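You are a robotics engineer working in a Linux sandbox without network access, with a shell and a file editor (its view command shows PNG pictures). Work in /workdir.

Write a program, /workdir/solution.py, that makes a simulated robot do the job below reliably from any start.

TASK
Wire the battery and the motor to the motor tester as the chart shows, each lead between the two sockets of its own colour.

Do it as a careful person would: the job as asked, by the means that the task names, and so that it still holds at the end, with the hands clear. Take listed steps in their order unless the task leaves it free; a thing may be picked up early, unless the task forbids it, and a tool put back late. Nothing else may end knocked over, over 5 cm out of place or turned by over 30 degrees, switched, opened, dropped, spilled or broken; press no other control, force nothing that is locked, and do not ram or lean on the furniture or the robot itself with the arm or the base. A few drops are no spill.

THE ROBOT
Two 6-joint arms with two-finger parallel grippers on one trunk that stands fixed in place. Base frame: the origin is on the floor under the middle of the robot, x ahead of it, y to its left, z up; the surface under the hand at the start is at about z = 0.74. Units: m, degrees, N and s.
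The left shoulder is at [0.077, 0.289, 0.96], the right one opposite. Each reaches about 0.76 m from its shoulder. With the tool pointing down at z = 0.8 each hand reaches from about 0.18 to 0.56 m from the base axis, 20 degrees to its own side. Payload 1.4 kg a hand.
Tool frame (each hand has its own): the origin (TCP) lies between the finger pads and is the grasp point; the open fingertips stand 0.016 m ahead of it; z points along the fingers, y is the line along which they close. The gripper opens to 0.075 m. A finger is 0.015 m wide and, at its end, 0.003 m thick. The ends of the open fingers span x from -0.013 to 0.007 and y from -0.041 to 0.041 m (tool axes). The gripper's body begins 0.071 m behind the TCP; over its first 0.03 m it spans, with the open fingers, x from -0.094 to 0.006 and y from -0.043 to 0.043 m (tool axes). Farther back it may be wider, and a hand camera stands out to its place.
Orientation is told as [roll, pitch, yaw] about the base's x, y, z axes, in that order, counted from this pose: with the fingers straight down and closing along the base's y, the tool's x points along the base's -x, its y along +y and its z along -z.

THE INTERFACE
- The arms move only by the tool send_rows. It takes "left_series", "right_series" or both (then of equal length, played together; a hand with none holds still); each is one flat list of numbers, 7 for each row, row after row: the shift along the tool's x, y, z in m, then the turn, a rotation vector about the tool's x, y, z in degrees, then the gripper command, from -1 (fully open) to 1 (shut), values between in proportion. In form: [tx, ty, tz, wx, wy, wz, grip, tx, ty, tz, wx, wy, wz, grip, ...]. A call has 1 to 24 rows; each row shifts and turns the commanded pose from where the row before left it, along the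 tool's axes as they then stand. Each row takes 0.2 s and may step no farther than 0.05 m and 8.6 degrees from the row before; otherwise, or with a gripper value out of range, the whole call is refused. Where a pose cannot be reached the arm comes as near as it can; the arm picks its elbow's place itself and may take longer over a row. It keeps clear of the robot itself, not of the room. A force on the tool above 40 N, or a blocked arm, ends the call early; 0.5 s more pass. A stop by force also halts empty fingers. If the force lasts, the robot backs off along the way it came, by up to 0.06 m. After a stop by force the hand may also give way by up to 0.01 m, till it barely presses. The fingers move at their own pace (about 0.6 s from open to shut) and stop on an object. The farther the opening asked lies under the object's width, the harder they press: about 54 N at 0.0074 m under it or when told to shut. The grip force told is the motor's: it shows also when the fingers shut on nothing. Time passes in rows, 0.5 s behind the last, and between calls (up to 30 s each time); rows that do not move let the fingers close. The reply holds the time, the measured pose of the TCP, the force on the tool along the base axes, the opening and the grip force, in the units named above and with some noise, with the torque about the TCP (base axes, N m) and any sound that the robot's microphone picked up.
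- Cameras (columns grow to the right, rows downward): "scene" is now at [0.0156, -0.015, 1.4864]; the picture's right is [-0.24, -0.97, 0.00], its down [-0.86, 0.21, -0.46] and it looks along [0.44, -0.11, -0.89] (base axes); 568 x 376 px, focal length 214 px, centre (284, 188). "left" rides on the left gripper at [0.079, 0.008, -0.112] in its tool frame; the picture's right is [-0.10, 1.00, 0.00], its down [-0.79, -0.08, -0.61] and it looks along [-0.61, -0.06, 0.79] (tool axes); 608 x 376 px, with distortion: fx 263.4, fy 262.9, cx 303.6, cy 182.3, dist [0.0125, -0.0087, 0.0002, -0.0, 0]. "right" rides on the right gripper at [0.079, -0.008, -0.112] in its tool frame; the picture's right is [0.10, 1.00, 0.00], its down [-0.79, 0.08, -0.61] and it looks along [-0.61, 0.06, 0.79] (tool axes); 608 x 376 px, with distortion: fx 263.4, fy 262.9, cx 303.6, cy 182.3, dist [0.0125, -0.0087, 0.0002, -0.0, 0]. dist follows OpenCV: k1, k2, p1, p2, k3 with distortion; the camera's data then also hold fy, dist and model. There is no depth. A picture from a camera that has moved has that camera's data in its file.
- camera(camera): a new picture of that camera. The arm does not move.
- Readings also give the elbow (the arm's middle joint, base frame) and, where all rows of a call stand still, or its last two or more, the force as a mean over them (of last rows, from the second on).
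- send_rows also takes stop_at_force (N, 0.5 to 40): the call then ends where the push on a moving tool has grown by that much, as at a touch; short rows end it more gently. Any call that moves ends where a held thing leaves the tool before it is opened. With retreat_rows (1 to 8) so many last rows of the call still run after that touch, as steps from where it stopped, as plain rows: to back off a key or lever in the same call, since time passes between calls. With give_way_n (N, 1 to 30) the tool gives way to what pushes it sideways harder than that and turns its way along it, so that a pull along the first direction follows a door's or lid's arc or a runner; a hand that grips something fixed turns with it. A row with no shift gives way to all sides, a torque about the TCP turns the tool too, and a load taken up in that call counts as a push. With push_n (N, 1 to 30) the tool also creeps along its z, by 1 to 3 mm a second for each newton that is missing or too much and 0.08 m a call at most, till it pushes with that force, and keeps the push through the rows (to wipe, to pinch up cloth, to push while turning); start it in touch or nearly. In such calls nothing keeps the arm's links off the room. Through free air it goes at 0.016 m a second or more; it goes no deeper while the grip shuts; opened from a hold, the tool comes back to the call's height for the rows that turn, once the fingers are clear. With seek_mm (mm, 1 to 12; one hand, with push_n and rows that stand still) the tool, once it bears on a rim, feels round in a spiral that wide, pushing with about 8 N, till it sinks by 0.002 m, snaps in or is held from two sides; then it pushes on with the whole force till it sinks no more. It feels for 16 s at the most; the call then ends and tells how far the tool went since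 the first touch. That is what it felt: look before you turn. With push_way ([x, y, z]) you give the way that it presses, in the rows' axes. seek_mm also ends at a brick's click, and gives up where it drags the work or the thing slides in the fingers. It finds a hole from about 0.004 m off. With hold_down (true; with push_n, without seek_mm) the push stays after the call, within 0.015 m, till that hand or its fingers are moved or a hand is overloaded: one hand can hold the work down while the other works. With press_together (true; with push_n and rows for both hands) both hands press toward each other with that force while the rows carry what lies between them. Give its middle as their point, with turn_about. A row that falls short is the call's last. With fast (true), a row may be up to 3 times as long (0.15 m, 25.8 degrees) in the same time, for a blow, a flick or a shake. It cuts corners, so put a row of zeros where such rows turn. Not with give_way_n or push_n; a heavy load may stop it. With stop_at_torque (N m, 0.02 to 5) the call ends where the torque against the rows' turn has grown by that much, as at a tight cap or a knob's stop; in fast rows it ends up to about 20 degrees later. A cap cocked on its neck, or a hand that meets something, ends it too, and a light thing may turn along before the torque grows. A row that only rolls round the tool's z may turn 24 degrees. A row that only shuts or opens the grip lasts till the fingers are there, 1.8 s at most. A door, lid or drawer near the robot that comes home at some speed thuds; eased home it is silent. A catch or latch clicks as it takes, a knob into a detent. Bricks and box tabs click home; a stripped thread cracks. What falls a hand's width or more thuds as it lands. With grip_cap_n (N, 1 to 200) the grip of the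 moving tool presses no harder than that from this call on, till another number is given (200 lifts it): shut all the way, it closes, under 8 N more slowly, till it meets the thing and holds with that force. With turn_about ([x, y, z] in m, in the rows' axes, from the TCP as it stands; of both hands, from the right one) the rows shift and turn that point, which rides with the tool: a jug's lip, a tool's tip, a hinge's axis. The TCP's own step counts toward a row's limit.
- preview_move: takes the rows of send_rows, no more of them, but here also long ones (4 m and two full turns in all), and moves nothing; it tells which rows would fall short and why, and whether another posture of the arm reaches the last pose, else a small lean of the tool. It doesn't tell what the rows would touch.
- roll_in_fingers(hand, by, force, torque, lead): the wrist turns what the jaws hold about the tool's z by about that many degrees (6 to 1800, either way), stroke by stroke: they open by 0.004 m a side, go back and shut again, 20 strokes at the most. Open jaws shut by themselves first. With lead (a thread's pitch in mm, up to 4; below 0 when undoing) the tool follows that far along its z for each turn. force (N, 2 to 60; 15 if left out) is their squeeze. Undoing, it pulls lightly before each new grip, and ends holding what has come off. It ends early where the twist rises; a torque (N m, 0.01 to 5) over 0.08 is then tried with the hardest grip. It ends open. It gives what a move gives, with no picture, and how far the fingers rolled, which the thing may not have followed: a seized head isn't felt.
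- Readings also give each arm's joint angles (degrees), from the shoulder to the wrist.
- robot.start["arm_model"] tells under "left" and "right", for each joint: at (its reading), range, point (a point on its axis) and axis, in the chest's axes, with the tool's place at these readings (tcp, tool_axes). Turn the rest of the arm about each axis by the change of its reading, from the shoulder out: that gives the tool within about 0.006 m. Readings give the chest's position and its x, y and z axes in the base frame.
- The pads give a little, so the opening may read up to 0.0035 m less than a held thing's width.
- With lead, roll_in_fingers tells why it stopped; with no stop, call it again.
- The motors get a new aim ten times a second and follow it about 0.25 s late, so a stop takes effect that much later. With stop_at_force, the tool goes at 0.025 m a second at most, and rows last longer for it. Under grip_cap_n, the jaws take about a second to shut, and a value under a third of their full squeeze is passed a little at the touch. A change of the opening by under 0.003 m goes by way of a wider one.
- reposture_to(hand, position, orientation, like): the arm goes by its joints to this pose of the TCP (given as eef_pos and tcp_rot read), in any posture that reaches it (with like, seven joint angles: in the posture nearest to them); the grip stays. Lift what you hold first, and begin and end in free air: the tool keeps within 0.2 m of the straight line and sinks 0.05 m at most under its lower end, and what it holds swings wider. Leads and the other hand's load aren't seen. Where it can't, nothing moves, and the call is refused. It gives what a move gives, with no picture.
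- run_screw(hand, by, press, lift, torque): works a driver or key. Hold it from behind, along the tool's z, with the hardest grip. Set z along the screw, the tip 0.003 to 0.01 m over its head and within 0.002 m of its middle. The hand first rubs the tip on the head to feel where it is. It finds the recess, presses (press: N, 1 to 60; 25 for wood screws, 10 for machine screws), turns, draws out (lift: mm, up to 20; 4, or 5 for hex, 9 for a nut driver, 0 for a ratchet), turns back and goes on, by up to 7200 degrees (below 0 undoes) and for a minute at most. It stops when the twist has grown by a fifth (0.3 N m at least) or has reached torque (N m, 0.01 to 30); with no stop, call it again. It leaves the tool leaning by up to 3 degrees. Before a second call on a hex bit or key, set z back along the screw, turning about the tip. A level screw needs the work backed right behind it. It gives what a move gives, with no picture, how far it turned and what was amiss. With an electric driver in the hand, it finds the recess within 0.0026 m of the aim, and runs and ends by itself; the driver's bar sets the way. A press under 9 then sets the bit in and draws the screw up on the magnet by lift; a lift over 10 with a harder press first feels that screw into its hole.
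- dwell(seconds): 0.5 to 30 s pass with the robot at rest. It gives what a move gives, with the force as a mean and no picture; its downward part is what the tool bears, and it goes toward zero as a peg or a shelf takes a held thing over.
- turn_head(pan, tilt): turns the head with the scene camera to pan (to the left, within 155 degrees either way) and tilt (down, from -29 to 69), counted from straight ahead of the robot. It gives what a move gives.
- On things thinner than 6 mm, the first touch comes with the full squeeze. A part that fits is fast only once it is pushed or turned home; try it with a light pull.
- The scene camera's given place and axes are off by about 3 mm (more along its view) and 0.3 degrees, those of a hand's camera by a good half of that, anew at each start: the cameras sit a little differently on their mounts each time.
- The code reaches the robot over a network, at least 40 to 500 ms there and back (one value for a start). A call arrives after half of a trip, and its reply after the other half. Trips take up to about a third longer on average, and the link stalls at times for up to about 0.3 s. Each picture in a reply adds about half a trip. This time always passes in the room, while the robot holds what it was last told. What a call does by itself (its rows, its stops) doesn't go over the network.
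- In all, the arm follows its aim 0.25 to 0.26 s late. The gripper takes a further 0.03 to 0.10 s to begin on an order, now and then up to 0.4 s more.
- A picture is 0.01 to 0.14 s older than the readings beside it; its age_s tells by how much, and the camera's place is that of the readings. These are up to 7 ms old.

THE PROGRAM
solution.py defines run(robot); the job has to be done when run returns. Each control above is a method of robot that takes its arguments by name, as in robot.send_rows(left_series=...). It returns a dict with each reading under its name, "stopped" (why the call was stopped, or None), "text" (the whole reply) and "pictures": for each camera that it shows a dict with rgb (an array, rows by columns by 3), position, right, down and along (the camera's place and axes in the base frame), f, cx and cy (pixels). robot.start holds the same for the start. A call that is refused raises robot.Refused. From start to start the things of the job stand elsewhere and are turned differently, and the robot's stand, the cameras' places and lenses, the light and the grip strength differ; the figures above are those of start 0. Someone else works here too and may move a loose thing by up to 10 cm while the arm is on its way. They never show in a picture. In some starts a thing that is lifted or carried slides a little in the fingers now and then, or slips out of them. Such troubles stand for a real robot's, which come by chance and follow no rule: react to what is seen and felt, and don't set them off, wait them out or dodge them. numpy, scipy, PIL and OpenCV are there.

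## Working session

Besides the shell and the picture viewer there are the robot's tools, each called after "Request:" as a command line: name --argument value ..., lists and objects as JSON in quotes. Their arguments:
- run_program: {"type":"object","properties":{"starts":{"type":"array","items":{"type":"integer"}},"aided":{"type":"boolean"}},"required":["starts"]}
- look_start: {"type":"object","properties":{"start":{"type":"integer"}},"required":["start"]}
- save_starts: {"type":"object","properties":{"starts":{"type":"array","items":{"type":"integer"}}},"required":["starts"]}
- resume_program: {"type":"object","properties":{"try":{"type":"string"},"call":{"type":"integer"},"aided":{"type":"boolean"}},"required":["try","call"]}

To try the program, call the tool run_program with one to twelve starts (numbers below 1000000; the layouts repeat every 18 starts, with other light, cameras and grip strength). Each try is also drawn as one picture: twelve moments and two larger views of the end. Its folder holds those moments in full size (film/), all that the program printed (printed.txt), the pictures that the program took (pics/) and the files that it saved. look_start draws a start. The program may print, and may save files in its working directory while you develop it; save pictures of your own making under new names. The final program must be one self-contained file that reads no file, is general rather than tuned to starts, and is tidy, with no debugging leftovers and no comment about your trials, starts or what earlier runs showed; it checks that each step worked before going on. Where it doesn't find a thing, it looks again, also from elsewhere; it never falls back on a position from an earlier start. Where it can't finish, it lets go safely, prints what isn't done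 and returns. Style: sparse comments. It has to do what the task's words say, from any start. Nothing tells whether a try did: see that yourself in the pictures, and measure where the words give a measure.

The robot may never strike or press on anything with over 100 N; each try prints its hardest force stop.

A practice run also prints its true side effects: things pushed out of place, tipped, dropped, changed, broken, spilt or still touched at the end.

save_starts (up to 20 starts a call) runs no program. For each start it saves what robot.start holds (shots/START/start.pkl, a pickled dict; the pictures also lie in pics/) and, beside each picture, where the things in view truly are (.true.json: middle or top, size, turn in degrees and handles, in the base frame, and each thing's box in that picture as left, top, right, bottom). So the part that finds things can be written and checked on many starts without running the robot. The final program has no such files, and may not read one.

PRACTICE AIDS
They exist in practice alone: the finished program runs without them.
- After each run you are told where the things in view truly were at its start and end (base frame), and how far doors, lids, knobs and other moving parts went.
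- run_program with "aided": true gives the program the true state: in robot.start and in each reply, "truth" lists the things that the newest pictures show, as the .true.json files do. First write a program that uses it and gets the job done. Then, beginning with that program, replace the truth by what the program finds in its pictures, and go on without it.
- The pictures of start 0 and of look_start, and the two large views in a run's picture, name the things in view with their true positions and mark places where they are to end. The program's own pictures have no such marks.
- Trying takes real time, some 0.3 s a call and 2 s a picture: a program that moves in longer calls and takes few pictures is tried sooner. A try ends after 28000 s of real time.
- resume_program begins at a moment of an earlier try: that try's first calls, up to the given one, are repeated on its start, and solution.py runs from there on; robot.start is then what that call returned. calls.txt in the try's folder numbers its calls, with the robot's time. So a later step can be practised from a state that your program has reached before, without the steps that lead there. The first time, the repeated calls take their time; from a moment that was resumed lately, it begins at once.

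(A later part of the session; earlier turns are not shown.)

Request:
run_program --starts '[0,1,2,3,6,8,9,13,14,15,16,17]' --aided true

```text
start 0: the program ran to its end; ended at 969 s after 456 calls; force stops 0; side effects: none; picture: runs/016_start0/film.png
truly, at the start (base frame, m): black lead middle [0.349, 0.218, 0.743]; black plug middle [0.438, 0.244, 0.746], turned -89.0 degrees; black plug middle [0.439, 0.196, 0.746], turned -89.0 degrees; orange lead middle [0.321, 0.086, 0.743]; orange plug middle [0.412, 0.064, 0.746], turned -118.0 degrees; orange plug middle [0.389, 0.022, 0.746], turned -118.0 degrees; red lead middle [0.356, -0.057, 0.743]; red plug middle [0.444, -0.027, 0.746], turned -86.0 degrees; red plug middle [0.447, -0.074, 0.746], turned -86.0 degrees; blue lead middle [0.301, -0.125, 0.743]; blue plug middle [0.393, -0.114, 0.746], turned -98.0 degrees; blue plug middle [0.386, -0.162, 0.746], turned -98.0 degrees; yellow lead middle [0.295, -0.308, 0.743]; yellow plug middle [0.36, -0.242, 0.746], turned -59.0 degrees; yellow plug middle [0.385, -0.284, 0.746], turned -59.0 degrees; brown card tray left inner wall middle [0.363, -0.386, 0.741], turned to 0.0 degrees (shut 90.0, open 0.0)
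truly, at the end (base frame, m): black lead middle [0.41, 0.053, 0.761]; black plug middle [0.481, -0.006, 0.77], turned -90.0 degrees; black plug middle [0.481, 0.12, 0.77], turned -89.0 degrees; orange lead middle [0.408, -0.165, 0.769]; orange plug middle [0.481, -0.243, 0.77], turned -92.0 degrees; orange plug middle [0.481, -0.102, 0.77], turned -89.0 degrees; red lead middle [0.41, 0.087, 0.76]; red plug middle [0.481, 0.022, 0.77], turned -91.0 degrees; red plug middle [0.481, 0.15, 0.77], turned -89.0 degrees; blue lead middle [0.406, -0.135, 0.772]; blue plug middle [0.481, -0.046, 0.77], turned -89.0 degrees; blue plug middle [0.481, -0.187, 0.77], turned -90.0 degrees; yellow lead middle [0.408, -0.144, 0.763]; yellow plug middle [0.481, -0.215, 0.77], turned -91.0 degrees; yellow plug middle [0.481, -0.074, 0.77], turned -89.0 degrees; brown card tray left inner wall middle [0.363, -0.386, 0.741], turned to 0.0 degrees (shut 90.0, open 0.0)
truly, parts that move: brown card tray left inner wall turns from 90 (shut) to 0 (open) degrees: 0 at the start, 0 to 0 on the way, 0 at the end; brown card tray left wall top turns from 90 (shut) to 0 (open) degrees: 0 at the start, 0 to 0 on the way, 0 at the end
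END calls 456 pictures 109 filled 10 real 1100 cpu 48

start 1: the program ran to its end; ended at 648 s after 370 calls; force stops 0; side effects: none; picture: runs/016_start1/film.png
truly, at the start (base frame, m): black lead middle [0.283, 0.241, 0.743]; black plug middle [0.371, 0.272, 0.746], turned -86.0 degrees; black plug middle [0.374, 0.224, 0.746], turned -86.0 degrees; orange lead middle [0.369, 0.152, 0.743]; orange plug middle [0.458, 0.177, 0.746], turned -89.0 degrees; orange plug middle [0.459, 0.129, 0.746], turned -89.0 degrees; red lead middle [0.343, 0.057, 0.743]; red plug middle [0.43, 0.091, 0.746], turned -84.0 degrees; red plug middle [0.435, 0.043, 0.746], turned -84.0 degrees; blue lead middle [0.317, -0.016, 0.743]; blue plug middle [0.406, 0.01, 0.746], turned -88.0 degrees; blue plug middle [0.407, -0.038, 0.746], turned -88.0 degrees; yellow lead middle [0.302, -0.116, 0.743]; yellow plug middle [0.395, -0.108, 0.746], turned -100.0 degrees; yellow plug middle [0.387, -0.155, 0.746], turned -100.0 degrees; brown card tray left inner wall middle [0.413, -0.286, 0.741], turned to 0.0 degrees (shut 90.0, open 0.0)
truly, at the end (base frame, m): black lead middle [0.465, 0.152, 0.759]; black plug middle [0.531, 0.095, 0.77], turned -91.0 degrees; black plug middle [0.53, 0.22, 0.77], turned -89.0 degrees; orange lead middle [0.456, -0.074, 0.769]; orange plug middle [0.531, -0.143, 0.77], turned -90.0 degrees; orange plug middle [0.531, -0.002, 0.77], turned -89.0 degrees; red lead middle [0.446, 0.186, 0.767]; red plug middle [0.531, 0.25, 0.77], turned -89.0 degrees; red plug middle [0.531, 0.122, 0.77], turned -90.0 degrees; blue lead middle [0.45, -0.017, 0.755]; blue plug middle [0.531, 0.054, 0.77], turned -89.0 degrees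; blue plug middle [0.531, -0.087, 0.77], turned -90.0 degrees; yellow lead middle [0.449, -0.042, 0.757]; yellow plug middle [0.531, 0.026, 0.77], turned -90.0 degrees; yellow plug middle [0.531, -0.115, 0.77], turned -90.0 degrees; brown card tray left front ear middle [0.324, -0.347, 0.741], turned to 0.0 degrees (shut 90.0, open 0.0)
truly, parts that move: brown card tray left inner wall turns from 90 (shut) to 0 (open) degrees: 0 at the start, 0 to 0 on the way, 0 at the end; brown card tray left front ear turns from 90 (shut) to 0 (open) degrees: 0 at the start, 0 to 0 on the way, 0 at the end
END calls 370 pictures 84 filled 10 real 753 cpu 44

start 2: the program ran to its end; ended at 679 s after 424 calls; force stops 0; side effects: none; picture: runs/016_start2/film.png
truly, at the start (base frame, m): black lead middle [0.345, 0.071, 0.743]; black plug middle [0.408, 0.139, 0.746], turned -58.0 degrees; black plug middle [0.434, 0.098, 0.746], turned -58.0 degrees; orange lead middle [0.232, -0.071, 0.743]; orange plug middle [0.318, -0.036, 0.746], turned -83.0 degrees; orange plug middle [0.324, -0.084, 0.746], turned -83.0 degrees; red lead middle [0.338, -0.082, 0.743]; red plug middle [0.421, -0.042, 0.746], turned -79.0 degrees; red plug middle [0.43, -0.09, 0.746], turned -79.0 degrees; blue lead middle [0.267, -0.138, 0.743]; blue plug middle [0.355, -0.163, 0.746], turned -121.0 degrees; blue plug middle [0.331, -0.204, 0.746], turned -121.0 degrees; yellow lead middle [0.358, -0.209, 0.743]; yellow plug middle [0.417, -0.134, 0.746], turned -76.0 degrees; yellow plug middle [0.429, -0.181, 0.746], turned -76.0 degrees; brown card tray left inner wall middle [0.363, -0.436, 0.741], turned to 0.0 degrees (shut 90.0, open 0.0)
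truly, at the end (base frame, m): black lead middle [0.41, 0.002, 0.759]; black plug middle [0.481, -0.056, 0.77], turned -91.0 degrees; black plug middle [0.481, 0.07, 0.77], turned -89.0 degrees; orange lead middle [0.406, -0.23, 0.77]; orange plug middle [0.481, -0.293, 0.77], turned -90.0 degrees; orange plug middle [0.481, -0.152, 0.77], turned -89.0 degrees; red lead middle [0.409, 0.039, 0.762]; red plug middle [0.481, -0.028, 0.77], turned -91.0 degrees; red plug middle [0.481, 0.1, 0.77], turned -88.0 degrees; blue lead middle [0.401, -0.167, 0.756]; blue plug middle [0.481, -0.096, 0.77], turned -90.0 degrees; blue plug middle [0.481, -0.237, 0.77], turned -90.0 degrees; yellow lead middle [0.403, -0.206, 0.756]; yellow plug middle [0.48, -0.124, 0.77], turned -90.0 degrees; yellow plug middle [0.481, -0.265, 0.77], turned -90.0 degrees; brown card tray left inner wall middle [0.363, -0.436, 0.741], turned to 0.0 degrees (shut 90.0, open 0.0)
truly, parts that move: brown card tray left inner wall turns from 90 (shut) to 0 (open) degrees: 0 at the start, 0 to 0 on the way, 0 at the end
END calls 424 pictures 99 filled 10 real 889 cpu 44

start 3: the program ran to its end; ended at 965 s after 576 calls; force stops 0; side effects: none; picture: runs/016_start3/film.png
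truly, at the start (base frame, m): black lead middle [0.219, 0.197, 0.743]; black plug middle [0.311, 0.205, 0.746], turned -100.0 degrees; black plug middle [0.303, 0.158, 0.746], turned -100.0 degrees; orange lead middle [0.33, 0.082, 0.743]; orange plug middle [0.418, 0.112, 0.746], turned -86.0 degrees; orange plug middle [0.422, 0.064, 0.746], turned -86.0 degrees; red lead middle [0.271, -0.02, 0.743]; red plug middle [0.339, 0.046, 0.746], turned -59.0 degrees; red plug middle [0.36, 0.0, 0.746], turned -60.0 degrees; blue lead middle [0.352, -0.009, 0.743]; blue plug middle [0.445, -0.01, 0.746], turned -106.0 degrees; blue plug middle [0.432, -0.056, 0.746], turned -105.0 degrees; yellow lead middle [0.334, -0.092, 0.743]; yellow plug middle [0.422, -0.121, 0.746], turned -124.0 degrees; yellow plug middle [0.396, -0.162, 0.746], turned -124.0 degrees; brown card tray left inner wall middle [0.363, -0.336, 0.741], turned to 0.0 degrees (shut 90.0, open 0.0)
truly, at the end (base frame, m): black lead middle [0.397, 0.105, 0.755]; black plug middle [0.48, 0.17, 0.77], turned -88.0 degrees; black plug middle [0.481, 0.044, 0.77], turned -90.0 degrees; orange lead middle [0.414, -0.125, 0.76]; orange plug middle [0.481, -0.193, 0.77], turned -90.0 degrees; orange plug middle [0.481, -0.052, 0.77], turned -89.0 degrees; red lead middle [0.396, 0.136, 0.763]; red plug middle [0.481, 0.2, 0.77], turned -89.0 degrees; red plug middle [0.481, 0.072, 0.77], turned -91.0 degrees; blue lead middle [0.399, -0.067, 0.76]; blue plug middle [0.481, 0.004, 0.77], turned -90.0 degrees; blue plug middle [0.481, -0.137, 0.77], turned -90.0 degrees; yellow lead middle [0.399, -0.098, 0.755]; yellow plug middle [0.48, -0.024, 0.77], turned -89.0 degrees; yellow plug middle [0.481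, -0.165, 0.77], turned -90.0 degrees; brown card tray left front ear middle [0.274, -0.397, 0.741], turned to 0.0 degrees (shut 90.0, open 0.0)
truly, parts that move: brown card tray left inner wall turns from 90 (shut) to 0 (open) degrees: 0 at the start, 0 to 0 on the way, 0 at the end; brown card tray left front ear turns from 90 (shut) to 0 (open) degrees: 0 at the start, 0 to 0 on the way, 0 at the end
END calls 576 pictures 137 filled 10 real 1139 cpu 62

start 6: the program ran to its end; ended at 736 s after 467 calls; force stops 0; side effects: none; picture: runs/016_start6/film.png
truly, at the start (base frame, m): black lead middle [0.385, 0.33, 0.743]; black plug middle [0.471, 0.297, 0.746], turned -126.0 degrees; black plug middle [0.443, 0.258, 0.746], turned -126.0 degrees; orange lead middle [0.402, 0.123, 0.743]; orange plug middle [0.473, 0.177, 0.746], turned -62.0 degrees; orange plug middle [0.496, 0.135, 0.746], turned -62.0 degrees; red lead middle [0.315, 0.084, 0.743]; red plug middle [0.407, 0.079, 0.746], turned -108.0 degrees; red plug middle [0.392, 0.033, 0.746], turned -108.0 degrees; blue lead middle [0.406, -0.029, 0.743]; blue plug middle [0.485, 0.029, 0.746], turned -66.0 degrees; blue plug middle [0.491, -0.018, 0.746], turned -63.0 degrees; yellow lead middle [0.399, -0.142, 0.746]; yellow plug middle [0.483, -0.111, 0.746], turned 121.0 degrees; yellow plug middle [0.48, -0.135, 0.748], turned 82.0 degrees; brown card tray front wall middle [0.323, -0.47, 0.741], turned to 0.0 degrees (shut 90.0, open 0.0)
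truly, at the end (base frame, m): black lead middle [0.46, 0.153, 0.759]; black plug middle [0.531, 0.094, 0.77], turned -90.0 degrees; black plug middle [0.53, 0.22, 0.77], turned -89.0 degrees; orange lead middle [0.498, -0.085, 0.767]; orange plug middle [0.531, -0.143, 0.77], turned -90.0 degrees; orange plug middle [0.531, -0.002, 0.77], turned -89.0 degrees; red lead middle [0.474, 0.202, 0.767]; red plug middle [0.53, 0.25, 0.77], turned 42.0 degrees; red plug middle [0.531, 0.122, 0.77], turned -91.0 degrees; blue lead middle [0.45, -0.015, 0.757]; blue plug middle [0.531, 0.054, 0.77], turned -90.0 degrees; blue plug middle [0.531, -0.086, 0.77], turned -91.0 degrees; yellow lead middle [0.459, -0.045, 0.772]; yellow plug middle [0.531, 0.026, 0.77], turned 91.0 degrees; yellow plug middle [0.531, -0.115, 0.77], turned 91.0 degrees; brown card tray left front ear middle [0.324, -0.347, 0.741], turned to 0.0 degrees (shut 90.0, open 0.0)
truly, parts that move: brown card tray front wall turns from 90 (shut) to 0 (open) degrees: 0 at the start, 0 to 0 on the way, 0 at the end; brown card tray left front ear turns from 90 (shut) to 0 (open) degrees: 0 at the start, 0 to 0 on the way, 0 at the end; brown card tray left outer wall turns from 90 (shut) to 0 (open) degrees: 0 at the start, 0 to 0 on the way, 0 at the end; brown card tray left inner wall turns from 90 (shut) to 0 (open) degrees: 0 at the start, 0 to 0 on the way, 0 at the end
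END calls 467 pictures 105 filled 10 real 920 cpu 48

start 8: the program ran to its end; ended at 990 s after 589 calls; force stops 0; side effects: none; picture: runs/016_start8/film.png
truly, at the start (base frame, m): black lead middle [0.218, 0.256, 0.743]; black plug middle [0.311, 0.259, 0.746], turned -103.0 degrees; black plug middle [0.3, 0.213, 0.746], turned -103.0 degrees; orange lead middle [0.305, 0.136, 0.745]; orange plug middle [0.39, 0.165, 0.746], turned -85.0 degrees; orange plug middle [0.394, 0.117, 0.746], turned -85.0 degrees; red lead middle [0.235, 0.143, 0.743]; red plug middle [0.326, 0.16, 0.746], turned -95.0 degrees; red plug middle [0.322, 0.112, 0.746], turned -95.0 degrees; blue lead middle [0.25, 0.026, 0.743]; blue plug middle [0.34, 0.046, 0.746], turned -92.0 degrees; blue plug middle [0.338, -0.002, 0.746], turned -92.0 degrees; yellow lead middle [0.26, -0.108, 0.743]; yellow plug middle [0.346, -0.073, 0.746], turned -83.0 degrees; yellow plug middle [0.352, -0.12, 0.746], turned -83.0 degrees; brown card tray left inner wall middle [0.313, -0.286, 0.741], turned to 0.0 degrees (shut 90.0, open 0.0)
truly, at the end (base frame, m): black lead middle [0.355, 0.163, 0.765]; black plug middle [0.431, 0.094, 0.77], turned -91.0 degrees; black plug middle [0.431, 0.22, 0.77], turned 92.0 degrees; orange lead middle [0.363, -0.077, 0.765]; orange plug middle [0.431, -0.143, 0.77], turned -90.0 degrees; orange plug middle [0.43, -0.002, 0.77], turned -89.0 degrees; red lead middle [0.346, 0.185, 0.767]; red plug middle [0.43, 0.25, 0.77], turned -89.0 degrees; red plug middle [0.431, 0.122, 0.77], turned -90.0 degrees; blue lead middle [0.355, -0.01, 0.761]; blue plug middle [0.43, 0.054, 0.77], turned -90.0 degrees; blue plug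 middle [0.431, -0.087, 0.77], turned -91.0 degrees; yellow lead middle [0.351, -0.049, 0.761]; yellow plug middle [0.431, -0.115, 0.77], turned -90.0 degrees; yellow plug middle [0.431, 0.026, 0.77], turned -90.0 degrees; brown card tray left front ear middle [0.224, -0.347, 0.741], turned to 0.0 degrees (shut 90.0, open 0.0)
truly, parts that move: brown card tray left inner wall turns from 90 (shut) to 0 (open) degrees: 0 at the start, 0 to 0 on the way, 0 at the end; brown card tray left outer wall turns from 90 (shut) to 0 (open) degrees: 0 at the start, 0 to 0 on the way, 0 at the end; brown card tray left front ear turns from 90 (shut) to 0 (open) degrees: 0 at the start, 0 to 0 on the way, 0 at the end
END calls 589 pictures 142 filled 10 real 1410 cpu 60

start 9: the program ran to its end; ended at 749 s after 410 calls; force stops 0; side effects: none; picture: runs/016_start9/film.png
truly, at the start (base frame, m): black lead middle [0.466, 0.352, 0.743]; black plug middle [0.558, 0.36, 0.746], turned -100.0 degrees; black plug middle [0.55, 0.312, 0.746], turned -100.0 degrees; orange lead middle [0.369, 0.126, 0.744]; orange plug middle [0.428, 0.197, 0.746], turned -55.0 degrees; orange plug middle [0.458, 0.156, 0.746], turned -56.0 degrees; red lead middle [0.353, 0.104, 0.743]; red plug middle [0.446, 0.108, 0.746], turned -102.0 degrees; red plug middle [0.434, 0.056, 0.746], turned -105.0 degrees; blue lead middle [0.402, 0.032, 0.743]; blue plug middle [0.496, 0.034, 0.746], turned -107.0 degrees; blue plug middle [0.482, -0.012, 0.746], turned -107.0 degrees; yellow lead middle [0.404, -0.109, 0.743]; yellow plug middle [0.493, -0.136, 0.746], turned -122.0 degrees; yellow plug middle [0.468, -0.177, 0.746], turned -122.0 degrees; brown card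 tray left inner wall middle [0.413, -0.286, 0.741], turned to 0.0 degrees (shut 90.0, open 0.0)
truly, at the end (base frame, m): black lead middle [0.459, 0.154, 0.762]; black plug middle [0.531, 0.094, 0.77], turned -90.0 degrees; black plug middle [0.531, 0.22, 0.77], turned -89.0 degrees; orange lead middle [0.477, -0.083, 0.765]; orange plug middle [0.531, -0.143, 0.77], turned 89.0 degrees; orange plug middle [0.531, -0.002, 0.77], turned 91.0 degrees; red lead middle [0.46, 0.189, 0.761]; red plug middle [0.531, 0.122, 0.77], turned -91.0 degrees; red plug middle [0.53, 0.25, 0.77], turned -89.0 degrees; blue lead middle [0.455, -0.025, 0.772]; blue plug middle [0.53, 0.054, 0.77], turned -90.0 degrees; blue plug middle [0.531, -0.087, 0.77], turned -91.0 degrees; yellow lead middle [0.463, -0.046, 0.763]; yellow plug middle [0.531, -0.115, 0.77], turned -91.0 degrees; yellow plug middle [0.531, 0.026, 0.77], turned -89.0 degrees; brown card tray left front ear middle [0.324, -0.347, 0.741], turned to 0.0 degrees (shut 90.0, open 0.0)
truly, parts that move: brown card tray left inner wall turns from 90 (shut) to 0 (open) degrees: 0 at the start, 0 to 0 on the way, 0 at the end; brown card tray left front ear turns from 90 (shut) to 0 (open) degrees: 0 at the start, 0 to 0 on the way, 0 at the end
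END calls 410 pictures 92 filled 10 real 869 cpu 52

start 13: the program ran to its end; ended at 882 s after 513 calls; force stops 0; side effects: none; picture: runs/016_start13/film.png
truly, at the start (base frame, m): black lead middle [0.266, 0.071, 0.744]; black plug middle [0.329, 0.137, 0.746], turned -59.0 degrees; black plug middle [0.355, 0.099, 0.746], turned -59.0 degrees; orange lead middle [0.258, 0.02, 0.744]; orange plug middle [0.351, 0.032, 0.746], turned -97.0 degrees; orange plug middle [0.343, -0.016, 0.746], turned -98.0 degrees; red lead middle [0.329, -0.109, 0.743]; red plug middle [0.415, -0.074, 0.746], turned -83.0 degrees; red plug middle [0.421, -0.122, 0.746], turned -83.0 degrees; blue lead middle [0.301, -0.193, 0.743]; blue plug middle [0.39, -0.168, 0.746], turned -89.0 degrees; blue plug middle [0.391, -0.216, 0.746], turned -89.0 degrees; yellow lead middle [0.233, -0.308, 0.743]; yellow plug middle [0.301, -0.244, 0.746], turned -62.0 degrees; yellow plug middle [0.324, -0.286, 0.746], turned -62.0 degrees; brown card tray left inner wall middle [0.363, -0.436, 0.741], turned to 0.0 degrees (shut 90.0, open 0.0)
truly, at the end (base frame, m): black lead middle [0.445, -0.022, 0.755]; black plug middle [0.481, -0.056, 0.77], turned -90.0 degrees; black plug middle [0.481, 0.07, 0.77], turned -89.0 degrees; orange lead middle [0.421, -0.211, 0.763]; orange plug middle [0.481, -0.293, 0.77], turned -91.0 degrees; orange plug middle [0.48, -0.152, 0.77], turned -90.0 degrees; red lead middle [0.403, 0.026, 0.756]; red plug middle [0.481, 0.1, 0.77], turned -88.0 degrees; red plug middle [0.481, -0.028, 0.77], turned -90.0 degrees; blue lead middle [0.407, -0.144, 0.771]; blue plug middle [0.48, -0.096, 0.77], turned -90.0 degrees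; blue plug middle [0.479, -0.237, 0.77], turned -91.0 degrees; yellow lead middle [0.412, -0.21, 0.764]; yellow plug middle [0.481, -0.265, 0.77], turned -91.0 degrees; yellow plug middle [0.481, -0.124, 0.77], turned -89.0 degrees; brown card tray left inner wall middle [0.363, -0.436, 0.741], turned to 0.0 degrees (shut 90.0, open 0.0)
truly, parts that move: brown card tray left inner wall turns from 90 (shut) to 0 (open) degrees: 0 at the start, 0 to 0 on the way, 0 at the end
END calls 513 pictures 118 filled 10 real 1199 cpu 53

start 14: the program ran to its end; ended at 737 s after 452 calls; force stops 0; side effects: none; picture: runs/016_start14/film.png
truly, at the start (base frame, m): black lead middle [0.241, 0.11, 0.743]; black plug middle [0.331, 0.13, 0.746], turned -92.0 degrees; black plug middle [0.329, 0.082, 0.746], turned -92.0 degrees; orange lead middle [0.311, -0.035, 0.744]; orange plug middle [0.378, 0.029, 0.746], turned -63.0 degrees; orange plug middle [0.402, -0.014, 0.746], turned -62.0 degrees; red lead middle [0.293, -0.06, 0.743]; red plug middle [0.384, -0.071, 0.746], turned -113.0 degrees; red plug middle [0.366, -0.118, 0.746], turned -113.0 degrees; blue lead middle [0.343, -0.184, 0.743]; blue plug middle [0.425, -0.141, 0.746], turned -77.0 degrees; blue plug middle [0.436, -0.187, 0.746], turned -77.0 degrees; yellow lead middle [0.282, -0.293, 0.743]; yellow plug middle [0.363, -0.248, 0.746], turned -76.0 degrees; yellow plug middle [0.375, -0.295, 0.746], turned -76.0 degrees; brown card tray left inner wall middle [0.363, -0.436, 0.741], turned to 0.0 degrees (shut 90.0, open 0.0)
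truly, at the end (base frame, m): black lead middle [0.397, 0.006, 0.767]; black plug middle [0.481, 0.07, 0.77], turned -90.0 degrees; black plug middle [0.481, -0.056, 0.77], turned -90.0 degrees; orange lead middle [0.398, -0.223, 0.761]; orange plug middle [0.481, -0.152, 0.77], turned -90.0 degrees; orange plug middle [0.481, -0.293, 0.77], turned -90.0 degrees; red lead middle [0.41, 0.038, 0.759]; red plug middle [0.481, -0.028, 0.77], turned -91.0 degrees; red plug middle [0.481, 0.1, 0.77], turned -89.0 degrees; blue lead middle [0.399, -0.166, 0.759]; blue plug middle [0.481, -0.096, 0.77], turned -89.0 degrees; blue plug middle [0.48, -0.237, 0.77], turned -91.0 degrees; yellow lead middle [0.399, -0.192, 0.758]; yellow plug middle [0.481, -0.124, 0.77], turned -89.0 degrees; yellow plug middle [0.48, -0.265, 0.77], turned -91.0 degrees; brown card tray left inner wall middle [0.363, -0.436, 0.741], turned to 0.0 degrees (shut 90.0, open 0.0)
truly, parts that move: brown card tray left inner wall turns from 90 (shut) to 0 (open) degrees: 0 at the start, 0 to 0 on the way, 0 at the end; brown card tray left wall top turns from 90 (shut) to 0 (open) degrees: 0 at the start, 0 to 0 on the way, 0 at the end; brown card tray left front ear turns from 90 (shut) to 0 (open) degrees: 0 at the start, 0 to 0 on the way, 0 at the end
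END calls 452 pictures 102 filled 10 real 854 cpu 53

start 15: the program ran to its end; ended at 1022 s after 523 calls; force stops 0; side effects: none; picture: runs/016_start15/film.png
truly, at the start (base frame, m): black lead middle [0.274, 0.194, 0.743]; black plug middle [0.34, 0.259, 0.746], turned -59.0 degrees; black plug middle [0.363, 0.219, 0.746], turned -59.0 degrees; orange lead middle [0.352, 0.181, 0.744]; orange plug middle [0.44, 0.191, 0.746], turned -96.0 degrees; orange plug middle [0.441, 0.177, 0.746], turned -79.0 degrees; red lead middle [0.352, 0.028, 0.749]; red plug middle [0.433, 0.072, 0.746], turned -77.0 degrees; red plug middle [0.443, 0.025, 0.746], turned -77.0 degrees; blue lead middle [0.241, 0.042, 0.743]; blue plug middle [0.332, 0.059, 0.746], turned -95.0 degrees; blue plug middle [0.328, 0.011, 0.746], turned -95.0 degrees; yellow lead middle [0.246, -0.036, 0.743]; yellow plug middle [0.339, -0.04, 0.746], turned -107.0 degrees; yellow plug middle [0.324, -0.086, 0.746], turned -107.0 degrees; brown card tray left inner wall middle [0.363, -0.286, 0.741], turned to 0.0 degrees (shut 90.0, open 0.0)
truly, at the end (base frame, m): black lead middle [0.401, 0.144, 0.755]; black plug middle [0.48, 0.22, 0.77], turned -89.0 degrees; black plug middle [0.481, 0.094, 0.77], turned -90.0 degrees; orange lead middle [0.41, -0.068, 0.76]; orange plug middle [0.48, -0.143, 0.77], turned -90.0 degrees; orange plug middle [0.481, -0.002, 0.77], turned -89.0 degrees; red lead middle [0.408, 0.19, 0.77]; red plug middle [0.481, 0.122, 0.77], turned -91.0 degrees; red plug middle [0.48, 0.25, 0.77], turned -89.0 degrees; blue lead middle [0.399, -0.016, 0.76]; blue plug middle [0.481, 0.054, 0.77], turned -90.0 degrees; blue plug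 middle [0.481, -0.087, 0.77], turned -90.0 degrees; yellow lead middle [0.402, -0.048, 0.753]; yellow plug middle [0.48, 0.026, 0.77], turned -90.0 degrees; yellow plug middle [0.481, -0.115, 0.77], turned -90.0 degrees; brown card tray left front ear middle [0.274, -0.347, 0.741], turned to 0.0 degrees (shut 90.0, open 0.0)
truly, parts that move: brown card tray left inner wall turns from 90 (shut) to 0 (open) degrees: 0 at the start, 0 to 0 on the way, 0 at the end; brown card tray left front ear turns from 90 (shut) to 0 (open) degrees: 0 at the start, 0 to 0 on the way, 0 at the end
END calls 523 pictures 123 filled 10 real 1306 cpu 58

start 16: the program ran to its end; ended at 801 s after 412 calls; force stops 0; side effects: none; picture: runs/016_start16/film.png
truly, at the start (base frame, m): black lead middle [0.31, 0.173, 0.743]; black plug middle [0.396, 0.206, 0.746], turned -84.0 degrees; black plug middle [0.401, 0.158, 0.746], turned -84.0 degrees; orange lead middle [0.275, 0.111, 0.743]; orange plug middle [0.366, 0.125, 0.746], turned -96.0 degrees; orange plug middle [0.361, 0.077, 0.746], turned -96.0 degrees; red lead middle [0.214, -0.026, 0.743]; red plug middle [0.293, 0.023, 0.746], turned -74.0 degrees; red plug middle [0.306, -0.024, 0.746], turned -74.0 degrees; blue lead middle [0.282, -0.062, 0.743]; blue plug middle [0.377, -0.052, 0.746], turned -111.0 degrees; blue plug middle [0.36, -0.097, 0.746], turned -111.0 degrees; yellow lead middle [0.308, -0.262, 0.743]; yellow plug middle [0.386, -0.212, 0.746], turned -72.0 degrees; yellow plug middle [0.401, -0.257, 0.746], turned -72.0 degrees; brown card tray left inner wall middle [0.313, -0.336, 0.741], turned to 0.0 degrees (shut 90.0, open 0.0)
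truly, at the end (base frame, m): black lead middle [0.346, 0.112, 0.765]; black plug middle [0.431, 0.17, 0.77], turned -89.0 degrees; black plug middle [0.431, 0.044, 0.77], turned -90.0 degrees; orange lead middle [0.36, -0.121, 0.766]; orange plug middle [0.431, -0.193, 0.77], turned -91.0 degrees; orange plug middle [0.431, -0.052, 0.77], turned -89.0 degrees; red lead middle [0.358, 0.12, 0.762]; red plug middle [0.431, 0.072, 0.77], turned -90.0 degrees; red plug middle [0.431, 0.2, 0.77], turned -89.0 degrees; blue lead middle [0.351, -0.074, 0.756]; blue plug middle [0.431, 0.004, 0.77], turned -90.0 degrees; blue plug middle [0.431, -0.137, 0.77], turned -91.0 degrees; yellow lead middle [0.355, -0.1, 0.765]; yellow plug middle [0.431, -0.165, 0.77], turned -90.0 degrees; yellow plug middle [0.431, -0.024, 0.77], turned -89.0 degrees; brown card tray left inner wall middle [0.313, -0.336, 0.741], turned to 0.0 degrees (shut 90.0, open 0.0)
truly, parts that move: brown card tray left inner wall turns from 90 (shut) to 0 (open) degrees: 0 at the start, 0 to 0 on the way, 0 at the end
END calls 412 pictures 92 filled 10 real 893 cpu 41

start 17: the program ran to its end; ended at 603 s after 358 calls; force stops 0; side effects: none; picture: runs/016_start17/film.png
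truly, at the start (base frame, m): black lead middle [0.339, 0.206, 0.743]; black plug middle [0.404, 0.272, 0.746], turned -59.0 degrees; black plug middle [0.428, 0.231, 0.746], turned -60.0 degrees; orange lead middle [0.275, 0.196, 0.744]; orange plug middle [0.36, 0.16, 0.746], turned -127.0 degrees; orange plug middle [0.331, 0.122, 0.746], turned -128.0 degrees; red lead middle [0.341, 0.075, 0.743]; red plug middle [0.433, 0.074, 0.746], turned -105.0 degrees; red plug middle [0.42, 0.028, 0.746], turned -105.0 degrees; blue lead middle [0.277, -0.074, 0.743]; blue plug middle [0.355, -0.024, 0.746], turned -72.0 degrees; blue plug middle [0.369, -0.07, 0.746], turned -72.0 degrees; yellow lead middle [0.354, -0.157, 0.743]; yellow plug middle [0.436, -0.113, 0.746], turned -77.0 degrees; yellow plug middle [0.447, -0.16, 0.746], turned -77.0 degrees; brown card tray left inner wall middle [0.363, -0.286, 0.741], turned to 0.0 degrees (shut 90.0, open 0.0)
truly, at the end (base frame, m): black lead middle [0.41, 0.153, 0.758]; black plug middle [0.481, 0.094, 0.77], turned -90.0 degrees; black plug middle [0.48, 0.22, 0.77], turned -89.0 degrees; orange lead middle [0.406, -0.075, 0.768]; orange plug middle [0.481, -0.143, 0.77], turned -90.0 degrees; orange plug middle [0.481, -0.002, 0.77], turned -89.0 degrees; red lead middle [0.396, 0.186, 0.764]; red plug middle [0.481, 0.25, 0.77], turned -89.0 degrees; red plug middle [0.481, 0.122, 0.77], turned -90.0 degrees; blue lead middle [0.4, -0.017, 0.755]; blue plug middle [0.481, 0.054, 0.77], turned -89.0 degrees; blue plug middle [0.481, -0.087, 0.77], turned -91.0 degrees; yellow lead middle [0.399, -0.044, 0.756]; yellow plug middle [0.481, 0.026, 0.77], turned -90.0 degrees; yellow plug middle [0.481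, -0.115, 0.77], turned -90.0 degrees; brown card tray left front ear middle [0.274, -0.347, 0.741], turned to 0.0 degrees (shut 90.0, open 0.0)
truly, parts that move: brown card tray left inner wall turns from 90 (shut) to 0 (open) degrees: 0 at the start, 0 to 0 on the way, 0 at the end; brown card tray left front ear turns from 90 (shut) to 0 (open) degrees: 0 at the start, 0 to 0 on the way, 0 at the end
END calls 358 pictures 81 filled 10 real 723 cpu 43
```

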